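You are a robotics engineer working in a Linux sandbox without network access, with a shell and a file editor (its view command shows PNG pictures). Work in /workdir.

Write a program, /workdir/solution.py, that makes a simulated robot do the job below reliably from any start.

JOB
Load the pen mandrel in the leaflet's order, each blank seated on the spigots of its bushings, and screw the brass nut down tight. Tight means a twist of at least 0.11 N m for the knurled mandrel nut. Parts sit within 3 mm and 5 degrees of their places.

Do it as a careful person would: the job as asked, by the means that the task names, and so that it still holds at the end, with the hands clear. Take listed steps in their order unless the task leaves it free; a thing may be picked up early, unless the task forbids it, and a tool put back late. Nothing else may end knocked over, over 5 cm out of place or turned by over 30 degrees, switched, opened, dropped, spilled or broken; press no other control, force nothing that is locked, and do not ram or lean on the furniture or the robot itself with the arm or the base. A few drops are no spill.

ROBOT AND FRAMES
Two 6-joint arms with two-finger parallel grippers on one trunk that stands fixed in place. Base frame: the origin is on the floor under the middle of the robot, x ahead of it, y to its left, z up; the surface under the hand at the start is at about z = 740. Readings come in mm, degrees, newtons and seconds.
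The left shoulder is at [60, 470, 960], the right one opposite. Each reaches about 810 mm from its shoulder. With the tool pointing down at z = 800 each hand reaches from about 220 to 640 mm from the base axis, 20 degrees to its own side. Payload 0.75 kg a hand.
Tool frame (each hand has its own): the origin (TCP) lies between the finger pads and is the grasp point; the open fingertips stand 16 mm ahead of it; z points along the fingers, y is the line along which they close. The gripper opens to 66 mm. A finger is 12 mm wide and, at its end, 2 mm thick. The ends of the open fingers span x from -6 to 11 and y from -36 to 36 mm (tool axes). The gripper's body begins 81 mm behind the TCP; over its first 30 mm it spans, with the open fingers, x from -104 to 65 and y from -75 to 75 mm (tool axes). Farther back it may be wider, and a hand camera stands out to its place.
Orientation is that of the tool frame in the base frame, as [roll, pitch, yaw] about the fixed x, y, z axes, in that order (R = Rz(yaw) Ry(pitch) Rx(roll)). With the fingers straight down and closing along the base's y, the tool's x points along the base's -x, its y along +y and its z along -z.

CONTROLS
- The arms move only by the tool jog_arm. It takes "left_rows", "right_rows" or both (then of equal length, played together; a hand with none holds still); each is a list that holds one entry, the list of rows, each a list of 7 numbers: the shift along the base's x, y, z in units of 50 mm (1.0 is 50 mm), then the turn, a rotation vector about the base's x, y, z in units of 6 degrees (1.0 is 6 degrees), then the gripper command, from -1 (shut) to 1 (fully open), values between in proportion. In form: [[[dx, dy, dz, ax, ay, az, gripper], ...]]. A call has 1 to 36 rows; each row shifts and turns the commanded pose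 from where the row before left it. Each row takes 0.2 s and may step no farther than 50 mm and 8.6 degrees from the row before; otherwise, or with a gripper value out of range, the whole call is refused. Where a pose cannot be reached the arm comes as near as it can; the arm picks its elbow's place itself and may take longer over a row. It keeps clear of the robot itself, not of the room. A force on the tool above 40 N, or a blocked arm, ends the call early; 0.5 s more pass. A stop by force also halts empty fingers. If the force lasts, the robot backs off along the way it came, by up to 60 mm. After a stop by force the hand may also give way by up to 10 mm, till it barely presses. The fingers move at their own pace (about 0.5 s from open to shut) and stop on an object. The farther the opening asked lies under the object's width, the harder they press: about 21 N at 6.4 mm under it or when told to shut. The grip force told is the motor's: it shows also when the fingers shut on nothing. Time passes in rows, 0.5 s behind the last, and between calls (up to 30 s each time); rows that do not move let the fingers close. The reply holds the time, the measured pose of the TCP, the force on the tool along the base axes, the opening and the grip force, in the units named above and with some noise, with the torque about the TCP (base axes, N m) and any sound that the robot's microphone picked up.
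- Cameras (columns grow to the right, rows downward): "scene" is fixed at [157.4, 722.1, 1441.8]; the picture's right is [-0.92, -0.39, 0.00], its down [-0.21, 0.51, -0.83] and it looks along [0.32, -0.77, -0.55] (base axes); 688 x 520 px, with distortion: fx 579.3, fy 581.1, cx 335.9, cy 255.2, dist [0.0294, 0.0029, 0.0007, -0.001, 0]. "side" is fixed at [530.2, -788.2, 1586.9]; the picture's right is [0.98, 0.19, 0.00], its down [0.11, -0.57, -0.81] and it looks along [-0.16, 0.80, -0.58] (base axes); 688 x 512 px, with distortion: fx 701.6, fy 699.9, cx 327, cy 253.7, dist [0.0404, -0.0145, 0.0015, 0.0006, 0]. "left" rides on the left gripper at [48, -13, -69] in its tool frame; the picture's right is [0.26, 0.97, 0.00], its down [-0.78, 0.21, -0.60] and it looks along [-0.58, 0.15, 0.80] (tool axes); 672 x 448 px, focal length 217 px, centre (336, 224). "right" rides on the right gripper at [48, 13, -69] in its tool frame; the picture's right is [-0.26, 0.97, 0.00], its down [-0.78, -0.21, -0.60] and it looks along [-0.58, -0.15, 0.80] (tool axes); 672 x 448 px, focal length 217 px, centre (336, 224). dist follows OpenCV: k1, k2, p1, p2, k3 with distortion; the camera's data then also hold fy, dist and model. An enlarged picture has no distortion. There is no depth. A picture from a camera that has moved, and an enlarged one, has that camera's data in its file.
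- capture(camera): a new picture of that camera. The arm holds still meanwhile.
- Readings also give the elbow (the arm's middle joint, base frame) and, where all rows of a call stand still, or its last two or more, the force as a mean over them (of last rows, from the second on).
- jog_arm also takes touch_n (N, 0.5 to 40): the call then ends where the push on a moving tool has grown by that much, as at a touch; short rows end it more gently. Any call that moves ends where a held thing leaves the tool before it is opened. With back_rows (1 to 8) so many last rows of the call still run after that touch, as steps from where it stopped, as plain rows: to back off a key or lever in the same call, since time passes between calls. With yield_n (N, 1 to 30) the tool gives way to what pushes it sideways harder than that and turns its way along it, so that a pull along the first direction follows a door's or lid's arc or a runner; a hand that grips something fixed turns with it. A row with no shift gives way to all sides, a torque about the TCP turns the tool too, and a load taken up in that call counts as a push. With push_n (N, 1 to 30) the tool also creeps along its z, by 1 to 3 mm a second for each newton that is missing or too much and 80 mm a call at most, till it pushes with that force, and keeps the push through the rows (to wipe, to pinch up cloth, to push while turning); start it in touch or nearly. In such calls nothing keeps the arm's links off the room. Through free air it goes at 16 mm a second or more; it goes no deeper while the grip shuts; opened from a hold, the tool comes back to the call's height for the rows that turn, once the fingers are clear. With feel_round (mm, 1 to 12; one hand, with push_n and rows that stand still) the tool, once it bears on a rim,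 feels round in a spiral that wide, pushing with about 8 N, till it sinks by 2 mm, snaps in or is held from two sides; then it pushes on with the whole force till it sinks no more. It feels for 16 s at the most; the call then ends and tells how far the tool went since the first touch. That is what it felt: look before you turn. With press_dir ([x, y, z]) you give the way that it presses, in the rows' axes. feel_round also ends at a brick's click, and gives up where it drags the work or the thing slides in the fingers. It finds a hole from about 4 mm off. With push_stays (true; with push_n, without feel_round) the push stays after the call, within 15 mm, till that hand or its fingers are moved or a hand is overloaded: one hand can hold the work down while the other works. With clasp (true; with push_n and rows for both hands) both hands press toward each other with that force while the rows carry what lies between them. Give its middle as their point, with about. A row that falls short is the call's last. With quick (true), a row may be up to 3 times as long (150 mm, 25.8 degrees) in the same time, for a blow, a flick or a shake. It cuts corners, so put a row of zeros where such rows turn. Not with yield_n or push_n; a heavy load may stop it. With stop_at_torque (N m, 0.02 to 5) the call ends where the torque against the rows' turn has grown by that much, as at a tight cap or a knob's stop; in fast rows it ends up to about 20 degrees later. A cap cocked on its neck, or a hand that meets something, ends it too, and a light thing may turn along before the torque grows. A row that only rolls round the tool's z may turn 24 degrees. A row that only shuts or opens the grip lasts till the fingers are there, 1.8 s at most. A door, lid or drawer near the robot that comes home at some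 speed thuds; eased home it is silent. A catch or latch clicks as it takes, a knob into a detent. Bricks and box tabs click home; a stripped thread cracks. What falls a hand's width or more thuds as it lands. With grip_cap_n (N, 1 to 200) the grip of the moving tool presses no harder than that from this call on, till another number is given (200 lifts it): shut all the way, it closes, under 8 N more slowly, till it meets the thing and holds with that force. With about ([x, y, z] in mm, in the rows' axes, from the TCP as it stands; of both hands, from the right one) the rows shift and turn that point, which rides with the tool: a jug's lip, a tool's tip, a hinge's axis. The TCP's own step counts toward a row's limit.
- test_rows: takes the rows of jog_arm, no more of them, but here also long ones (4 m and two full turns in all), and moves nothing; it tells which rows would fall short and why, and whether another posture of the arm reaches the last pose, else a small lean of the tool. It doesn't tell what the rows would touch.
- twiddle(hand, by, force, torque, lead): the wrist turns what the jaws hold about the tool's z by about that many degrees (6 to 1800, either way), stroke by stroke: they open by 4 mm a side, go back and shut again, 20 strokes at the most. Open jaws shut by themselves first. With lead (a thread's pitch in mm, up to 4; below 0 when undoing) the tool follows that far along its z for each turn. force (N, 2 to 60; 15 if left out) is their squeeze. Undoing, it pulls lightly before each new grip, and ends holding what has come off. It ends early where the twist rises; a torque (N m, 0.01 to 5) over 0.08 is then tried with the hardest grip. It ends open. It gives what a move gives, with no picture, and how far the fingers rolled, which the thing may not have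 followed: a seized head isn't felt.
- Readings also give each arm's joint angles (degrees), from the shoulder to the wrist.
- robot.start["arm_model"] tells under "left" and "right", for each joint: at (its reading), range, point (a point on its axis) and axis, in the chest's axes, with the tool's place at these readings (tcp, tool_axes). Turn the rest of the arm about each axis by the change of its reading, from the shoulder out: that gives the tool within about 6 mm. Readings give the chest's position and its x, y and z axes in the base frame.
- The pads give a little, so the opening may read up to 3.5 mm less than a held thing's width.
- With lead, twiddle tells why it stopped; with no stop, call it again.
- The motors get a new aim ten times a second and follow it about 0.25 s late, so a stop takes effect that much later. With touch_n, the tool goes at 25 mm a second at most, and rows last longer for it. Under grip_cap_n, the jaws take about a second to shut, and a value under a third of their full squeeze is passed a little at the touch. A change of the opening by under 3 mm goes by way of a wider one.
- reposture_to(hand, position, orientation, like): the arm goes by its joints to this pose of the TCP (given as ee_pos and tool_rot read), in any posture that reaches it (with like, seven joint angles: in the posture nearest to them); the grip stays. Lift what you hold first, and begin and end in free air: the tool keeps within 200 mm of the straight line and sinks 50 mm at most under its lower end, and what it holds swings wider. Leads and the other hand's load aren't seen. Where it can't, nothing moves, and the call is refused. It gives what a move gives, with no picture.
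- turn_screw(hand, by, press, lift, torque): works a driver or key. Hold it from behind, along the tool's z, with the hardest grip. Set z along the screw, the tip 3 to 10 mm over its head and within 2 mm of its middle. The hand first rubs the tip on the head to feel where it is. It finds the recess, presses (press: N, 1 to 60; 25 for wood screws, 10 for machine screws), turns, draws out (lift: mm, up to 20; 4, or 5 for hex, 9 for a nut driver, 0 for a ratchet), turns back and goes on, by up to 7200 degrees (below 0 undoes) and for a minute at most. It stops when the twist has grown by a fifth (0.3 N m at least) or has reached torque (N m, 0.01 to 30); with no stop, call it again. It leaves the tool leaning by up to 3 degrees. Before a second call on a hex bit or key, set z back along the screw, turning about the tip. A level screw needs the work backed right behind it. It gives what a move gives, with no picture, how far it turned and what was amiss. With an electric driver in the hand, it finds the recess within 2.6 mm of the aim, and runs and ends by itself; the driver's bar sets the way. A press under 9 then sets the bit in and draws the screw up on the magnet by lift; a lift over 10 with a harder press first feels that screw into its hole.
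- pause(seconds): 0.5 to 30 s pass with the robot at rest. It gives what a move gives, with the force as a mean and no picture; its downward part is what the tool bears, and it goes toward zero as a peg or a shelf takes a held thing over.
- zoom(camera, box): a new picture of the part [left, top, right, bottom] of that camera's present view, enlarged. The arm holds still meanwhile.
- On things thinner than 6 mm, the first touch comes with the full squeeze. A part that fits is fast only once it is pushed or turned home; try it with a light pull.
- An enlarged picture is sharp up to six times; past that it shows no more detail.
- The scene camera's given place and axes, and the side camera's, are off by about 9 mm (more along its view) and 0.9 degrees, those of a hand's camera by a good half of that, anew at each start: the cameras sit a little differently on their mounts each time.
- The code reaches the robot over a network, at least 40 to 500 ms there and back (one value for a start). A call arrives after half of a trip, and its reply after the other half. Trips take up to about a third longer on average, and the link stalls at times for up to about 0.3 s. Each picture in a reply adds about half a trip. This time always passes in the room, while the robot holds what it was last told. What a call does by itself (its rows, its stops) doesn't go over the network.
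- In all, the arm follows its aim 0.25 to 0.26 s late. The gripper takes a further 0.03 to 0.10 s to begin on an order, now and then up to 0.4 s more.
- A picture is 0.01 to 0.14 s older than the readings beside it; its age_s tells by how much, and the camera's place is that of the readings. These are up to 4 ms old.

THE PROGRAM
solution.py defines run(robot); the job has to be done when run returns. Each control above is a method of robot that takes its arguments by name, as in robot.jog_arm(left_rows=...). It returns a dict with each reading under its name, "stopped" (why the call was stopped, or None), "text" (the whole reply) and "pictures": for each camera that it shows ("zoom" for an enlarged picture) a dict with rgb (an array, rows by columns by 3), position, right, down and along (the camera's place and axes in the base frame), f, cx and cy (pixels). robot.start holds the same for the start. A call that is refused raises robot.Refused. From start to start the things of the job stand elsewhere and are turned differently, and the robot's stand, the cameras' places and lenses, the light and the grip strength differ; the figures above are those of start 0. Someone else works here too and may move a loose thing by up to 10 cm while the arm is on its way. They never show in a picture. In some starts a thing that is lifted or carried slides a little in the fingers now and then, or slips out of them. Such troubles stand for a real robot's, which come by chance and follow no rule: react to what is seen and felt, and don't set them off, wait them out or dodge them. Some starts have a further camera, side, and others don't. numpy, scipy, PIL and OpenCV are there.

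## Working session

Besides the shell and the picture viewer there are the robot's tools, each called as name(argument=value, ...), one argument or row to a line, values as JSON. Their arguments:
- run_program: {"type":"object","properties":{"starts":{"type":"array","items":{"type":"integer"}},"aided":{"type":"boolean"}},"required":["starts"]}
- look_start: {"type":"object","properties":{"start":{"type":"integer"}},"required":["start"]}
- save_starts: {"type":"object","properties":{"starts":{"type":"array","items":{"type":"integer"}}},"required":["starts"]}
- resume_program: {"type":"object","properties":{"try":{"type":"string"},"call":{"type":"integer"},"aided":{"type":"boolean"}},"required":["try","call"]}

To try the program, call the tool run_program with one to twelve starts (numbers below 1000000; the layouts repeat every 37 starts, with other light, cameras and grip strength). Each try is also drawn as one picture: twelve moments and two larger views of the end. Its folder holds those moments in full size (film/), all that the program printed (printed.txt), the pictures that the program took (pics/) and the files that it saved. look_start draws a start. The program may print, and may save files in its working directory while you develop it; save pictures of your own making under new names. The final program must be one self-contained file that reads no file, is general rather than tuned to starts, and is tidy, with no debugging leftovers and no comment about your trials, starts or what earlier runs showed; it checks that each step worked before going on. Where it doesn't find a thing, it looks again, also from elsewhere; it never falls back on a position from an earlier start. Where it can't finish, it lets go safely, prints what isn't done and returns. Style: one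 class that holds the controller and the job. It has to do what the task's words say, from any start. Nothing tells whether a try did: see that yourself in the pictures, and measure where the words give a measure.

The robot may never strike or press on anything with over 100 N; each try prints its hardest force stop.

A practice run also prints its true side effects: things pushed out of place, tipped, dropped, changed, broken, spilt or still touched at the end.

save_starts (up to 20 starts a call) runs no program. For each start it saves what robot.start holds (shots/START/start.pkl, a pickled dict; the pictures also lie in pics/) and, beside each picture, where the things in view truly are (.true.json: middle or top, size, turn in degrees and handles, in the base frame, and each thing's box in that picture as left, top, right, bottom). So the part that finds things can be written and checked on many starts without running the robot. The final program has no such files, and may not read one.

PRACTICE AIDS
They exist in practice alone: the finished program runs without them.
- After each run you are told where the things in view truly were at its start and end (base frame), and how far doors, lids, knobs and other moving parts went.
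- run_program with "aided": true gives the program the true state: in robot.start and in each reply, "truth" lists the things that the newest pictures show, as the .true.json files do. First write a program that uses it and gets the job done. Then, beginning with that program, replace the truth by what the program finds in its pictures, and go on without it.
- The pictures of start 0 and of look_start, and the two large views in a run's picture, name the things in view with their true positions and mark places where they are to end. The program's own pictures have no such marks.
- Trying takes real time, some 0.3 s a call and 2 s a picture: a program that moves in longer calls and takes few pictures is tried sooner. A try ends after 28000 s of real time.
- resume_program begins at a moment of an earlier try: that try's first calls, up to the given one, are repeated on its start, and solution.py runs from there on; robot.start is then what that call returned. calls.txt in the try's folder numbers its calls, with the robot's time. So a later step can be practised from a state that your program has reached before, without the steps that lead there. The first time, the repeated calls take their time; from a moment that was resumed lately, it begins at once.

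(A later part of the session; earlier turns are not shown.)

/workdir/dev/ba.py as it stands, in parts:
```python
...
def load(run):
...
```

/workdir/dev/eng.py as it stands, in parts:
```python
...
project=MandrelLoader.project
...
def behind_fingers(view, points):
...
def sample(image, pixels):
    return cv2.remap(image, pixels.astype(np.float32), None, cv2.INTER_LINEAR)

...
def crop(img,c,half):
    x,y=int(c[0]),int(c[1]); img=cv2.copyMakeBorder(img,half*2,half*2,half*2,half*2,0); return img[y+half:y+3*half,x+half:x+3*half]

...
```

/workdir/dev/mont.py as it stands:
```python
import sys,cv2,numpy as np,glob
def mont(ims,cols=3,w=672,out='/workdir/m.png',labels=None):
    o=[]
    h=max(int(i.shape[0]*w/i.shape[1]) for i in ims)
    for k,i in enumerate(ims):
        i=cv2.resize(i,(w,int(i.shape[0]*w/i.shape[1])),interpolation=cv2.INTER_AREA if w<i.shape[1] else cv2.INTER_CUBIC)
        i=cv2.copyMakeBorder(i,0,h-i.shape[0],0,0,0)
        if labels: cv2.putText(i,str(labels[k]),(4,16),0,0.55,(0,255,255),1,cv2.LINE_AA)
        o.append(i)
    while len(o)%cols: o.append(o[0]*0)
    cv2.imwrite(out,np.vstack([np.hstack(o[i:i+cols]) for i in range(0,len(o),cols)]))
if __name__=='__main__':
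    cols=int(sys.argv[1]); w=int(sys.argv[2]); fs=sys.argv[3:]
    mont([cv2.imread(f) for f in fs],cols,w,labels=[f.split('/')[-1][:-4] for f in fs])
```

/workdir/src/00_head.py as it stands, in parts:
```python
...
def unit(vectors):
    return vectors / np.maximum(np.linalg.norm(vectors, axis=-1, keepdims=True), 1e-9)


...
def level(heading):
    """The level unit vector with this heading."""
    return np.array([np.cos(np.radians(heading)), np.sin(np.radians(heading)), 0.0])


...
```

View /workdir/m.png

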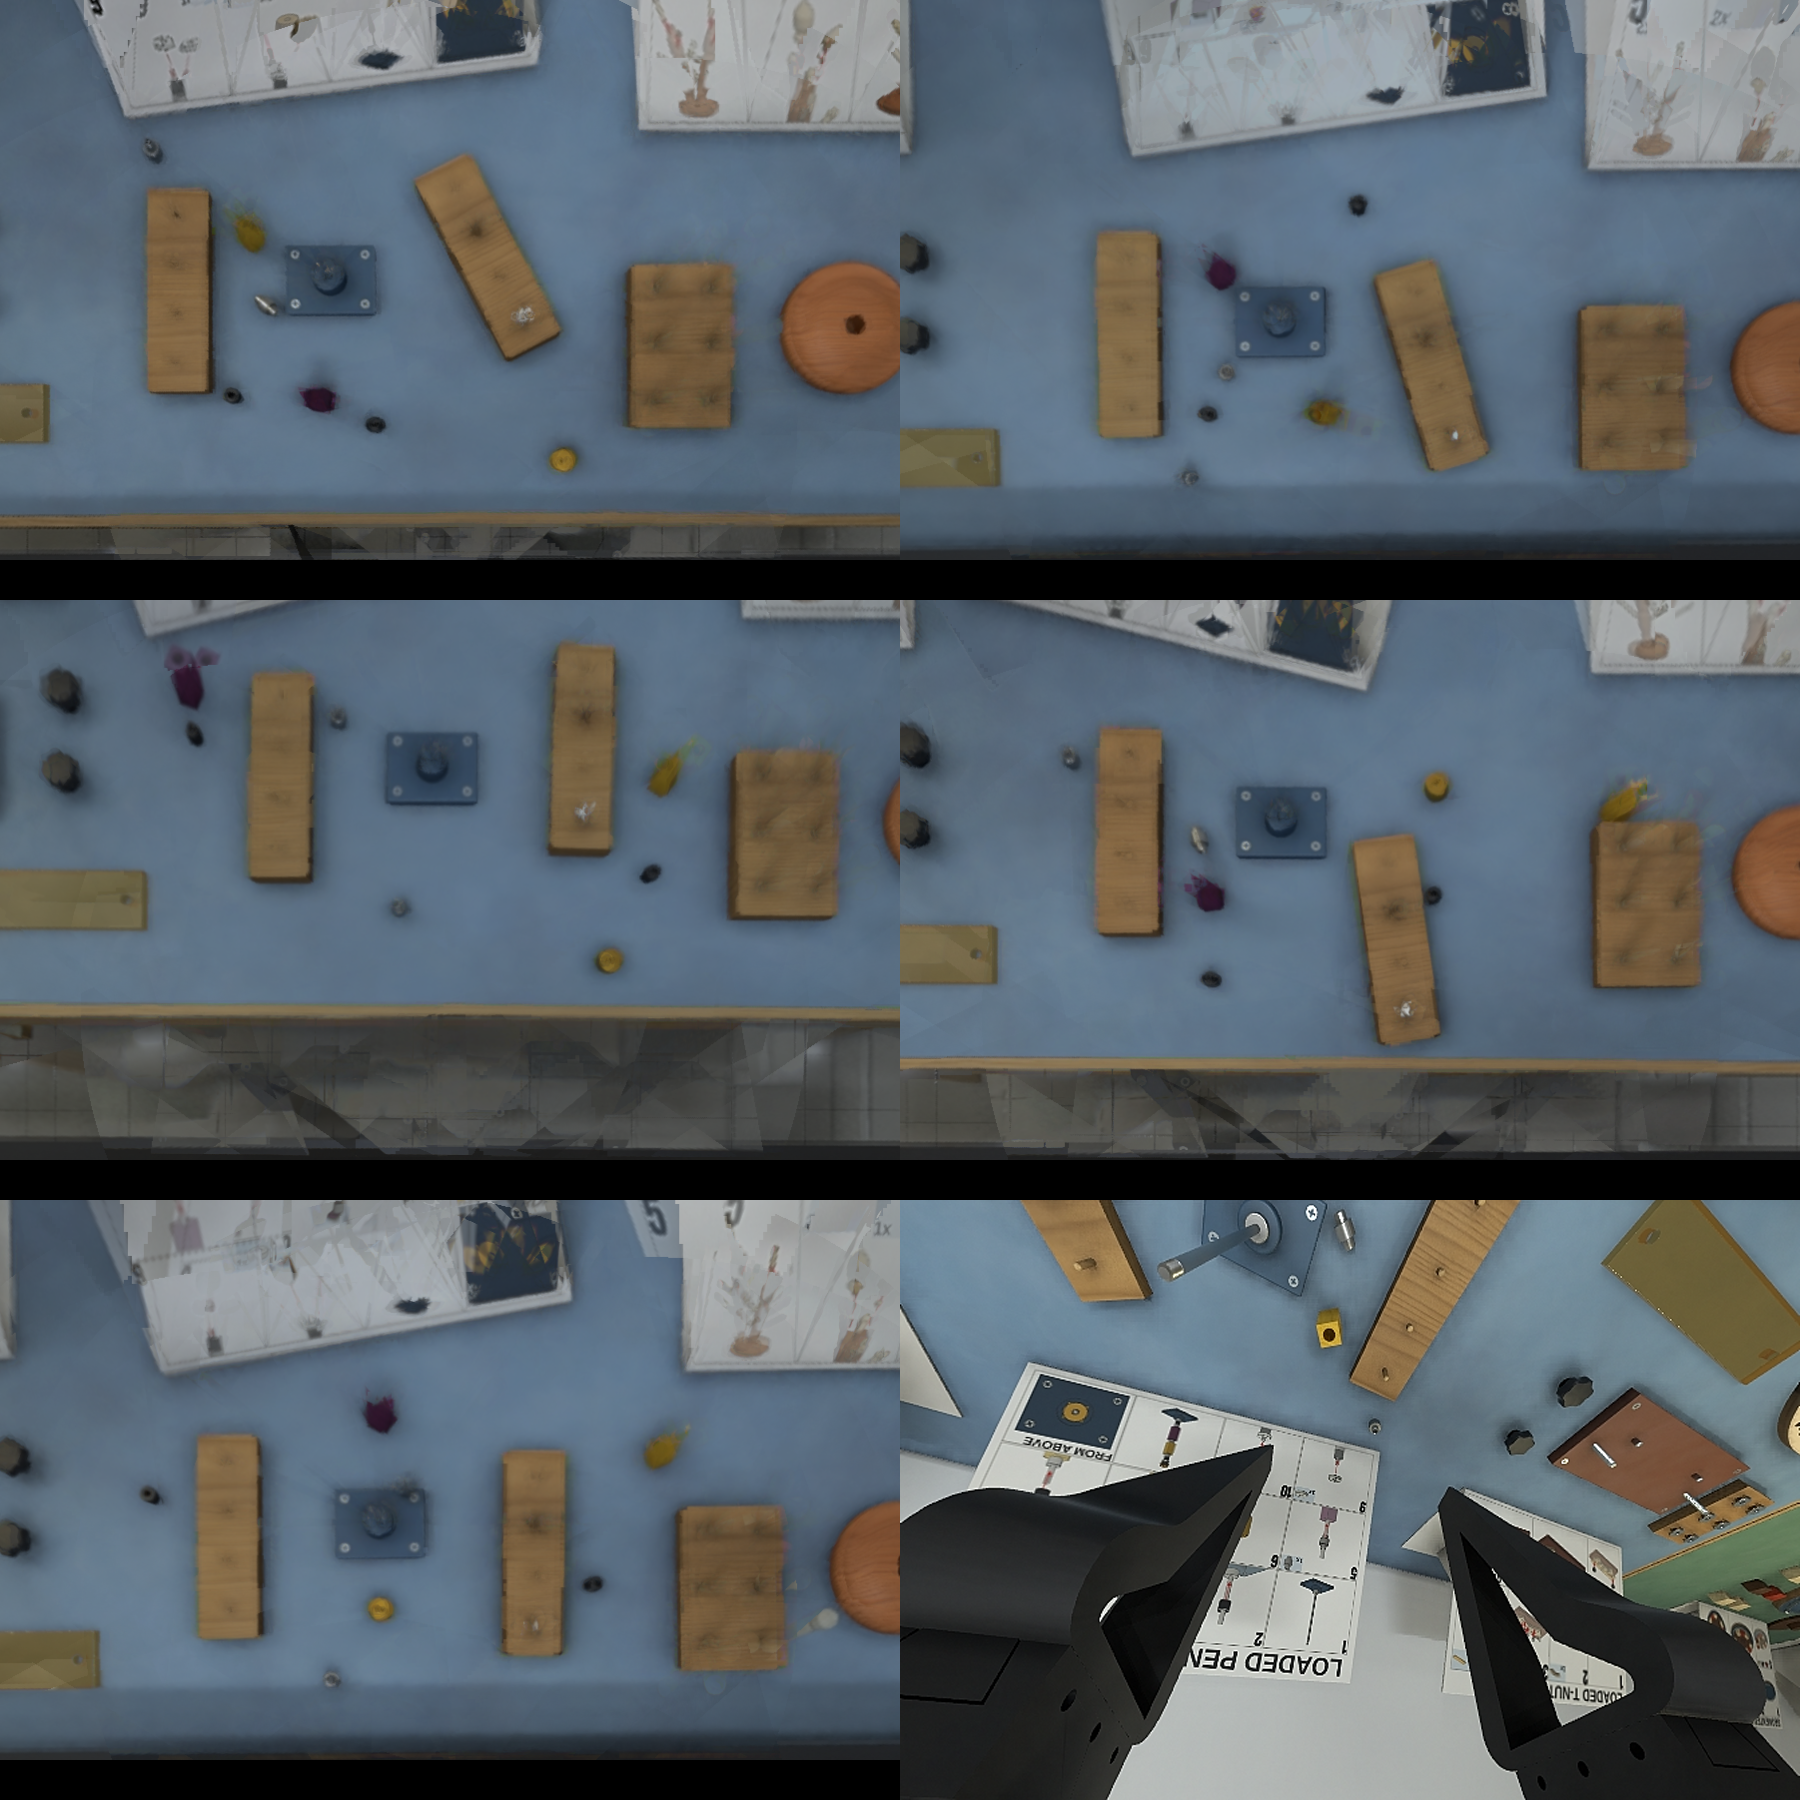

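```bash
cd /workdir && cat > dev/t9.py <<'EOF'
from eng import *
from mont import mont
import pickle,time,collections
def tones(v,ref):
    L=np.log((cv2.GaussianBlur(v.rgb.astype(np.float32),(0,0),.6)+8)/(ref+8)); return np.dstack([L.mean(2),L[...,0]-L[...,1],L[...,1]-L[...,2]])
ims=[]
for s in (0,9,17,19,36):
    V=pickle.load(open(f'/workdir/runs/017_start{s}/views.pkl','rb')); E,T=pickle.load(open(f'/workdir/runs/017_start{s}/more.pkl','rb'))
    g=np.stack(np.meshgrid(np.arange(560,300,-5.),np.arange(400,-301,-5.),[740.],indexing='ij'),-1).reshape(-1,3)
    S=collections.defaultdict(list)
    for v in V[:18]:
        px=project(v,g); ok=(px>2).all(-1)&(px<[669,445]).all(-1)&~behind_fingers(v,g)&(unit(g-v.place)[...,2]<-.6)
        c=sample(v.rgb,px[ok][None])[0].astype(np.float32); ref=np.median(c[c[:,2]>c[:,0]*1.03],0); t=tones(v,ref)
        tt=sample(t,px[ok][None])[0]; S['table lo'].append(np.percentile(tt[c[:,2]>c[:,0]*1.03],5,0)); S['table hi'].append(np.percentile(tt[c[:,2]>c[:,0]*1.03],95,0))
        for th in T:
            n=th['name']; 
            if not any(w in n for w in('spacer','bushing','blank','washer','mandrel nut','peg board')): continue
            p=np.array(th['centre']); top=th['foot_top_z'][1]
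            r={'wash':7,'nut':8,'blank':8,'spac':5.5,'bush':4.5,'board':16}; r=[x for k,x in r.items() if k in n][0]
            if 'board' in n: top=758; n='board'
            if 'bush' in n and th['tilt']<10: top-=4
            if 'bush' in n and th['tilt']>170: n='eb peg'
            q=np.array([p*[1,1,0]+Z*top+r*level(a) for a in range(0,360,45)]); x=project(v,q)
            if (x>2).all() and (x<[669,445]).all() and not behind_fingers(v,q).any() and unit(q[0]-v.place)[2]<-.7: S[n].append(np.median(sample(t,x[None])[0],0))
    print(s,' '.join('%s %s'%(k[:8],np.median(S[k],0)) for k in sorted(S)))
    for v in V[18:]: ims.append(crop(v.rgb[...,::-1],project(v,np.array(v.thing['centre'])),130))
mont(ims,9,200)
EOF
cd dev; python3 t9.py 2>&1 | grep -v -i warn
```

```text
0 black sp [-0.42  0.04  0.03] board [-0.16  0.42  0.54] eb peg [-0.13  0.34  0.39] end bush [-0.21  0.03  0.02] knurled  [-0.24  0.33  0.78] middle b [-0.15  0.07  0.07] nylon wa [0.16 0.26 0.28] purple p [-0.46  0.56 -0.07] table hi [0.08 0.03 0.02] table lo [-0.37 -0.03 -0.02] yellow p [-0.18  0.19  0.41]
9 black sp [-0.72  0.08  0.05] board [-0.13  0.38  0.53] eb peg [0.01 0.17 0.17] end bush [-0.19  0.14  0.15] knurled  [-0.55  0.37  1.09] middle b [-0.09  0.11  0.11] nylon wa [0.42 0.13 0.12] purple p [-0.44  0.66 -0.25] table hi [0.09 0.02 0.02] table lo [-0.36 -0.03 -0.03] yellow p [0.04 0.31 0.9 ]
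17 black sp [-1.07  0.04  0.02] board [-0.17  0.38  0.53] eb peg [-0.24  0.22  0.21] end bush [-0.46  0.09  0.08] knurled  [-0.23  0.36  0.89] middle b [-0.19  0.11  0.09] nylon wa [0.25 0.17 0.18] purple p [-0.86  0.74 -0.25] table hi [0.06 0.02 0.02] table lo [-0.32 -0.02 -0.02] yellow p [-0.24  0.3   1.13]
19 black sp [-0.78  0.12  0.1 ] board [-0.15  0.42  0.54] eb peg [-0.09  0.2   0.2 ] end bush [-0.26  0.16  0.16] knurled  [-0.28  0.39  0.87] middle b [0.01 0.18 0.2 ] nylon wa [0.55 0.16 0.17] purple p [-0.47  0.71 -0.24] table hi [0.09 0.03 0.03] table lo [-0.41 -0.03 -0.03] yellow p [0.   0.35 0.87]
36 black sp [-0.55  0.11  0.06] board [-0.13  0.41  0.53] eb peg [-0.02  0.2   0.2 ] end bush [-0.17  0.12  0.11] knurled  [-0.18  0.4   0.9 ] middle b [-0.22  0.13  0.1 ] nylon wa [0.56 0.16 0.16] purple p [-0.46  0.64 -0.21] table hi [0.1  0.03 0.03] table lo [-0.37 -0.02 -0.03] yellow p [-0.17  0.37  1.07]
```

View /workdir/m.png

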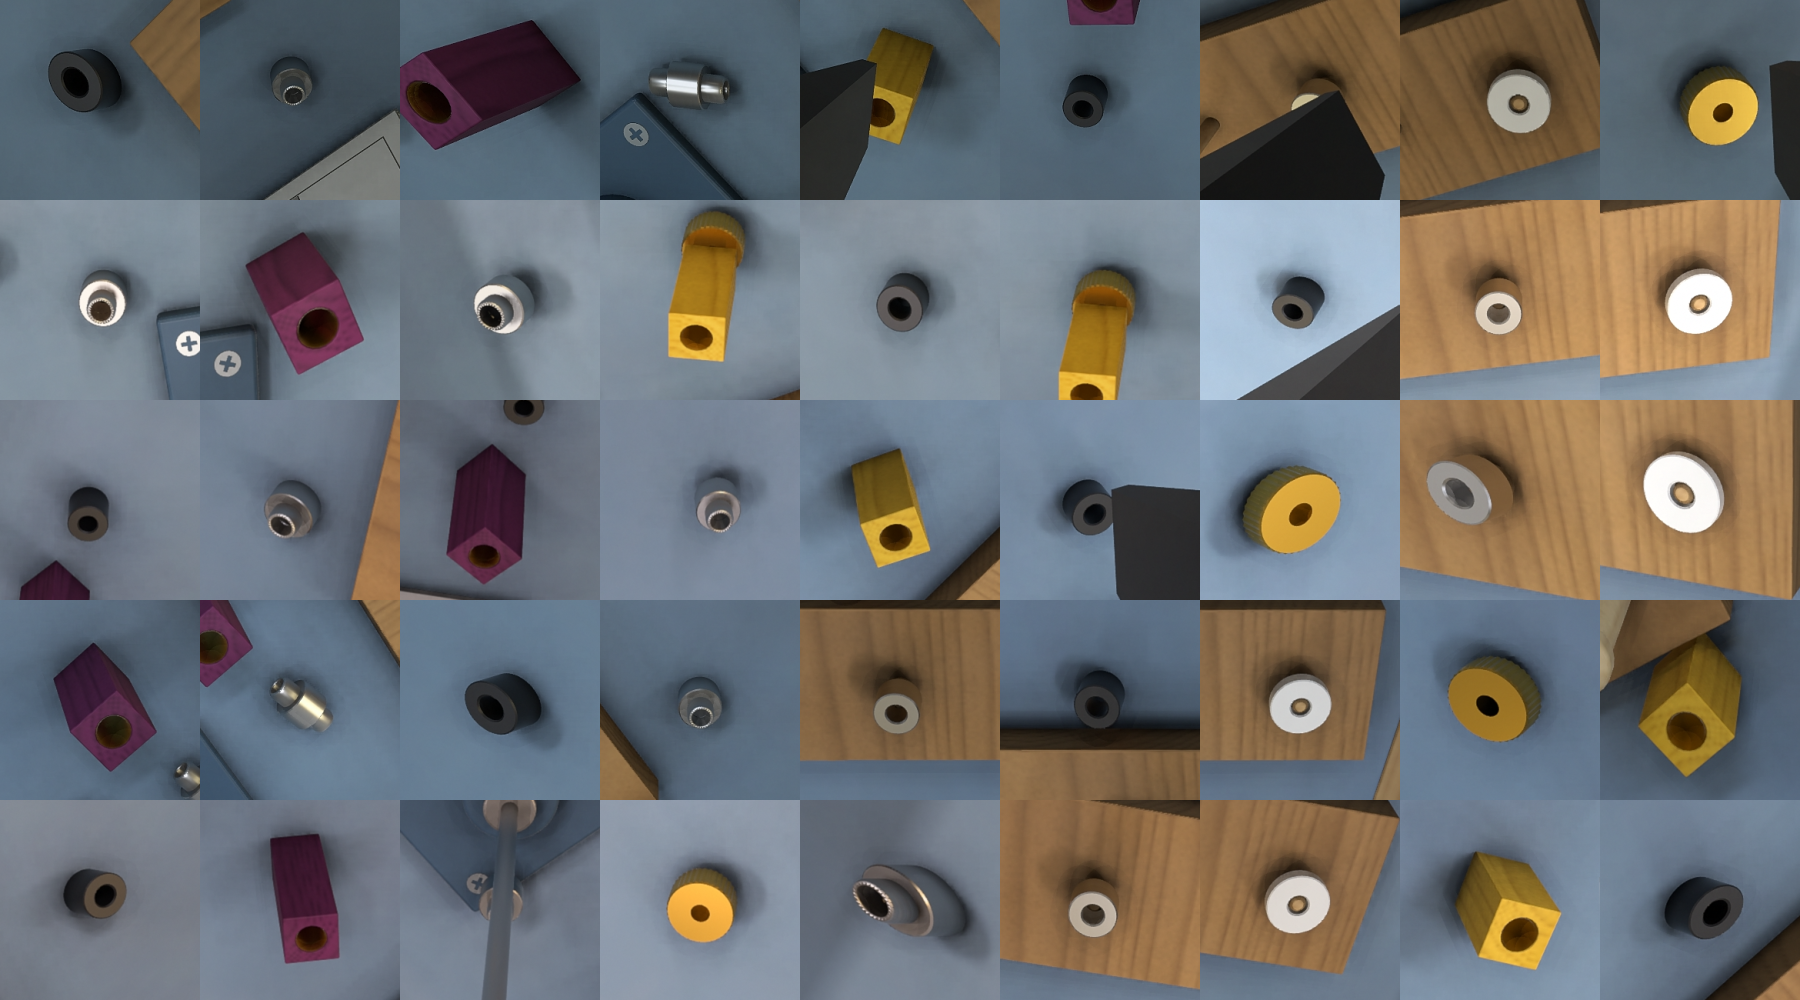

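```bash
cd /workdir; ls; ls src dev; wc -l src/* dev/*.py; cat build.py
```

```text
__pycache__
a.txt
alltruth.txt
b.txt
build.py
dev
m.png
m1.png
m2.png
m_scene0.png
m_scene1.png
m_scene2.png
m_scene3.png
pics
runs
shots
sol.py
solution.py
src
start0
truth_util.py
dev:
__pycache__
ba.py
ba2.py
base.py
eng.py
fitkin.py
fric.py
fric2.py
lab.py
mont.py
plot.py
t1.py
t2.py
t3.py
t4.py
t5.py
t6.py
t7.py
t8.py
t9.py
t_cal.py

src:
00_head.py
05_init.py
10_arm.py
20_move.py
30_calib.py
   58 src/00_head.py
   12 src/05_init.py
   56 src/10_arm.py
   90 src/20_move.py
  103 src/30_calib.py
   52 dev/ba.py
   34 dev/ba2.py
   85 dev/base.py
  128 dev/eng.py
   32 dev/fitkin.py
   15 dev/fric.py
   23 dev/fric2.py
   30 dev/lab.py
   14 dev/mont.py
   11 dev/plot.py
   17 dev/t1.py
   38 dev/t2.py
   23 dev/t3.py
   10 dev/t4.py
   15 dev/t5.py
   16 dev/t6.py
   25 dev/t7.py
   17 dev/t8.py
   27 dev/t9.py
   19 dev/t_cal.py
  950 total
import glob
open('/workdir/sol.py','w').write(''.join(open(f).read() for f in sorted(glob.glob('/workdir/src/*.py'))))
```

```bash
cd /workdir; cat src/00_head.py src/05_init.py src/10_arm.py src/20_move.py
```

```text
"""Loads the pen mandrel in the leaflet's order and screws the brass nut down tight."""
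from types import SimpleNamespace as Record

import cv2
import numpy as np
from scipy import ndimage, optimize
from scipy.spatial.transform import Rotation

HANDS = ("left", "right")
SIDE = {"left": 1, "right": -1}
OTHER = {"left": "right", "right": "left"}
X, Y, Z = np.eye(3)
TABLE = 740.0

# The arm: upper arm with its offset, forearm, wrist to TCP, TCP to fingertips (mm).
UPPER, FOREARM, HAND, TIPS = np.array([59.55, 0.0, 300.0]), 300.0, 199.7, 16.0
TOOL_AXES = np.array([[0.0, 0, 1], [0, 1, 0], [-1, 0, 0]])
JOINT_RANGE = np.array([[-170, 170], [-98, 66], [22, 170], [-170, 170], [-100, 121], [-170, 170]])
FRICTION = np.array([0.43, 0.62, 0.52, 0.35, 0.25, 0.38])
FULL_OPEN = 66.0
CRUISE = 1020.0


def turn(vector):
    """The matrix of a rotation vector given in degrees."""
    return cv2.Rodrigues(np.radians(np.asarray(vector, float)))[0]


def turn_of(matrix):
    """The rotation vector of a matrix, in degrees."""
    return np.degrees(Rotation.from_matrix(matrix).as_rotvec())


def unit(vectors):
    return vectors / np.maximum(np.linalg.norm(vectors, axis=-1, keepdims=True), 1e-9)


def norm(vectors):
    return np.linalg.norm(vectors, axis=-1)


def level(heading):
    """The level unit vector with this heading."""
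    return np.array([np.cos(np.radians(heading)), np.sin(np.radians(heading)), 0.0])


def heading_of(vector):
    return np.degrees(np.arctan2(vector[1], vector[0]))


def attitude(heading, lean=0.0):
    """Tool axes with the fingers leaning from straight down toward the heading, the camera behind them."""
    return turn(Z * heading) @ turn(Y * (90 - lean)) @ TOOL_AXES


class MandrelLoader:
    """The controller of both arms and the job."""

    def __init__(self, robot):
        self.robot = robot
        self.reading = robot.start
        self.errors = {hand: np.zeros(12) for hand in HANDS}
        self.aim = {hand: self.joints(hand) for hand in HANDS}
        self.opening = {hand: FULL_OPEN for hand in HANDS}
        self.mounts = {}
        for hand in HANDS:
            view, (place, axes) = self.view_of(hand, robot.start["pictures"][hand]), self.read_pose(hand)
            self.mounts[hand] = Record(place=(view.place - place) @ axes, axes=axes.T @ view.axes,
                                       f=view.f, centre=view.centre)

    # ---------------------------------------------------------------- kinematics

    @staticmethod
    def shoulder(hand):
        return np.array([60.0, 470.0 * SIDE[hand], 960.0])

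    def forward(self, hand, joints):
        """Place and axes of the tool for six joint angles (counted alike for both arms)."""
        base = turn(Z * joints[0])
        forearm = base @ turn(Y * (joints[1] + joints[2] - 90))
        wrist = self.shoulder(hand) + base @ turn(Y * joints[1]) @ UPPER + FOREARM * forearm[:, 0]
        axes = forearm @ turn(X * joints[3]) @ turn(Y * joints[4]) @ turn(X * joints[5]) @ TOOL_AXES
        return wrist + HAND * axes[:, 2], axes

    def inverse(self, hand, place, axes, like):
        """The joint angles of a pose with the wrist nearest to those given, or None out of reach."""
        wrist = place - HAND * axes[:, 2] - self.shoulder(hand)
        upper, bend = norm(UPPER), np.arctan2(UPPER[0], UPPER[2])
        cosine = (wrist @ wrist - upper ** 2 - FOREARM ** 2) / (2 * upper * FOREARM)
        if abs(cosine) > 1:
            return None
        elbow = np.arccos(cosine)
        lift = np.arctan2(norm(wrist[:2]), wrist[2]) - np.arctan2(FOREARM * np.sin(elbow), upper + FOREARM * cosine)
        arm = np.array([heading_of(wrist), np.degrees(lift - bend), np.degrees(elbow + bend)])
        m = (turn(Z * arm[0]) @ turn(Y * (arm[1] + arm[2] - 90))).T @ axes @ TOOL_AXES.T
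        first = np.degrees([np.arctan2(m[1, 0], -m[2, 0]), np.arccos(np.clip(m[0, 0], -1, 1)),
                            np.arctan2(m[0, 1], m[0, 2])])
        options = np.array([first, first * [1, -1, 1] + [180, 0, 180]])
        change = (options - like[3:] + 180) % 360 - 180
        return np.r_[arm, like[3:] + change[np.argmin(np.abs(change).sum(1))]]

    def read_joints(self, hand):
        joints = np.delete(self.reading[hand + "_joint angles"], 2)
        return joints * [-SIDE[hand], 1, 1, -SIDE[hand], 1, -SIDE[hand]]

    def read_pose(self, hand):
        axes = Rotation.from_euler("xyz", self.reading[hand + "_tool_rot"], degrees=True).as_matrix()
        return np.array(self.reading[hand + "_ee_pos"]), axes

    def corrected(self, hand, joints, place, axes, offsets):
        """Where a frame that is read to ride on the hand truly is, given the joints' offsets."""
        read_place, read_axes = self.forward(hand, joints)
        true_place, true_axes = self.forward(hand, joints + offsets)
        change = true_axes @ read_axes.T
        return true_place + change @ (place - read_place), change @ axes

    def pose(self, hand):
        """The true place and axes of the tool."""
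        return self.corrected(hand, self.read_joints(hand), *self.read_pose(hand), self.errors[hand][:6])

    def joints(self, hand):
        """The true joint angles."""
        rough = self.read_joints(hand) + self.errors[hand][:6]
        fine = self.inverse(hand, *self.pose(hand), rough)
        return rough if fine is None or np.abs(fine - rough).max() > 0.5 else fine

    # ---------------------------------------------------------------- moving

    def call(self, name, **arguments):
        reply = getattr(self.robot, name)(**arguments)
        if "left_ee_pos" in reply:
            self.reading = reply
        return reply

    def play(self, hand, path, pace=1.0, rest=0, **options):
        """Commands a path of true joint angles. Returns why it ended early, or None."""
        rows = []
        for goal in path:
            start = self.aim[hand]
            (p0, r0), (p1, r1) = (self.forward(hand, q - self.errors[hand][:6]) for q in (start, goal))
            count = max(norm(p1 - p0) / 40, norm(turn_of(r1 @ r0.T)) / 7.5, np.abs(goal - start).max() / 9) / pace
            for share in np.linspace(0, 1, int(count) + 2)[1:]:
                p1, r1 = self.forward(hand, start + share * (goal - start) - self.errors[hand][:6])
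                rows.append([*((p1 - p0) / 50), *(turn_of(r1 @ r0.T) / 6)])
                p0, r0 = p1, r1
            self.aim[hand] = goal
        rows += [[0.0] * 6] * rest
        grip = float(np.clip(2 * self.opening[hand] / FULL_OPEN - 1, -1, 1))
        for first in range(0, len(rows), 36):
            batch = [[*map(float, row), grip] for row in rows[first:first + 36]]
            reply = self.call("jog_arm", **{hand + "_rows": [batch]}, **options)
            why = reply["stopped"] or ("out of reach" if "out of reach" in reply["text"] else None)
            if why:
                self.aim[hand] = self.joints(hand)
                return why
        return None

    def take_up_slack(self, hand):
        """In free air each joint rests within its friction band of the command: keeps the known command there."""
        joints = self.joints(hand)
        self.aim[hand] = joints + np.clip(self.aim[hand] - joints, -FRICTION, FRICTION)
        return joints

    def jacobian(self, hand, joints, point):
        """Shift (mm) of a point that rides on the tool, and the tool's turn, per degree of each joint."""
        place, axes = self.forward(hand, joints)
        columns = []
        for step in np.eye(6) * 0.01:
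            p, r = self.forward(hand, joints + step)
            columns.append(np.r_[p - place + (r - axes) @ point, turn_of(r @ axes.T)] / 0.01)
        return np.array(columns).T

    def settle(self, hand, target, axes, point=np.zeros(3), within=0.5, upright=1.0, tries=8, **options):
        """Brings a point of the tool to the target against the joints' friction, with the fewest joints that do it."""
        weights = np.array([1 / within, 1 / within, 1 / upright, 1.0, 1.0, 0.5])
        for attempt in range(tries + 1):
            joints = self.take_up_slack(hand)
            place, now = self.pose(hand)
            miss = np.r_[target - place - now @ point, turn_of(axes @ now.T)] * weights
            if max(norm(miss[:2]), abs(miss[2]), norm(miss[3:]) / 1.5) < 1 or attempt == tries:
                break
            slopes = self.jacobian(hand, joints, point) * weights[:, None]
            noise = np.sum((0.1 * slopes) ** 2, 0)
            best = None
            for used in (np.flatnonzero([n >> j & 1 for j in range(6)]) for n in range(1, 64)):
                step = np.zeros(6)
                step[used] = np.linalg.solve(slopes[:, used].T @ slopes[:, used] + 0.02 * np.eye(len(used)),
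                                             slopes[:, used].T @ miss)
                cost = np.sum((miss - slopes @ step) ** 2) + noise[used].sum()
                if best is None or cost < best[0]:
                    best = cost, step
            step = best[1]
            resting = np.clip(self.aim[hand] - joints, -0.5 * FRICTION, 0.5 * FRICTION)
            if self.play(hand, [joints + np.where(step == 0, resting, step + np.sign(step) * FRICTION)], **options):
                break
        place, now = self.pose(hand)
        return target - place - now @ point

    def line(self, hand, place, axes, start=None):
        """Joint angles along the straight way to a pose, or None if part of it is out of reach."""
        joints = self.aim[hand] if start is None else start
        p0, r0 = self.forward(hand, joints)
        swing = turn_of(axes @ r0.T)
        path = []
        for share in np.linspace(0, 1, int(max(norm(place - p0) / 20, norm(swing) / 7)) + 2)[1:]:
            joints = self.inverse(hand, p0 + share * (place - p0), turn(share * swing) @ r0, joints)
            if joints is None:
                return None
            path.append(joints)
        return path

    def set_opening(self, hand, width, **options):
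        self.opening[hand] = width
        self.play(hand, [], rest=1, **options)
        return self.reading[hand + "_width"]
```

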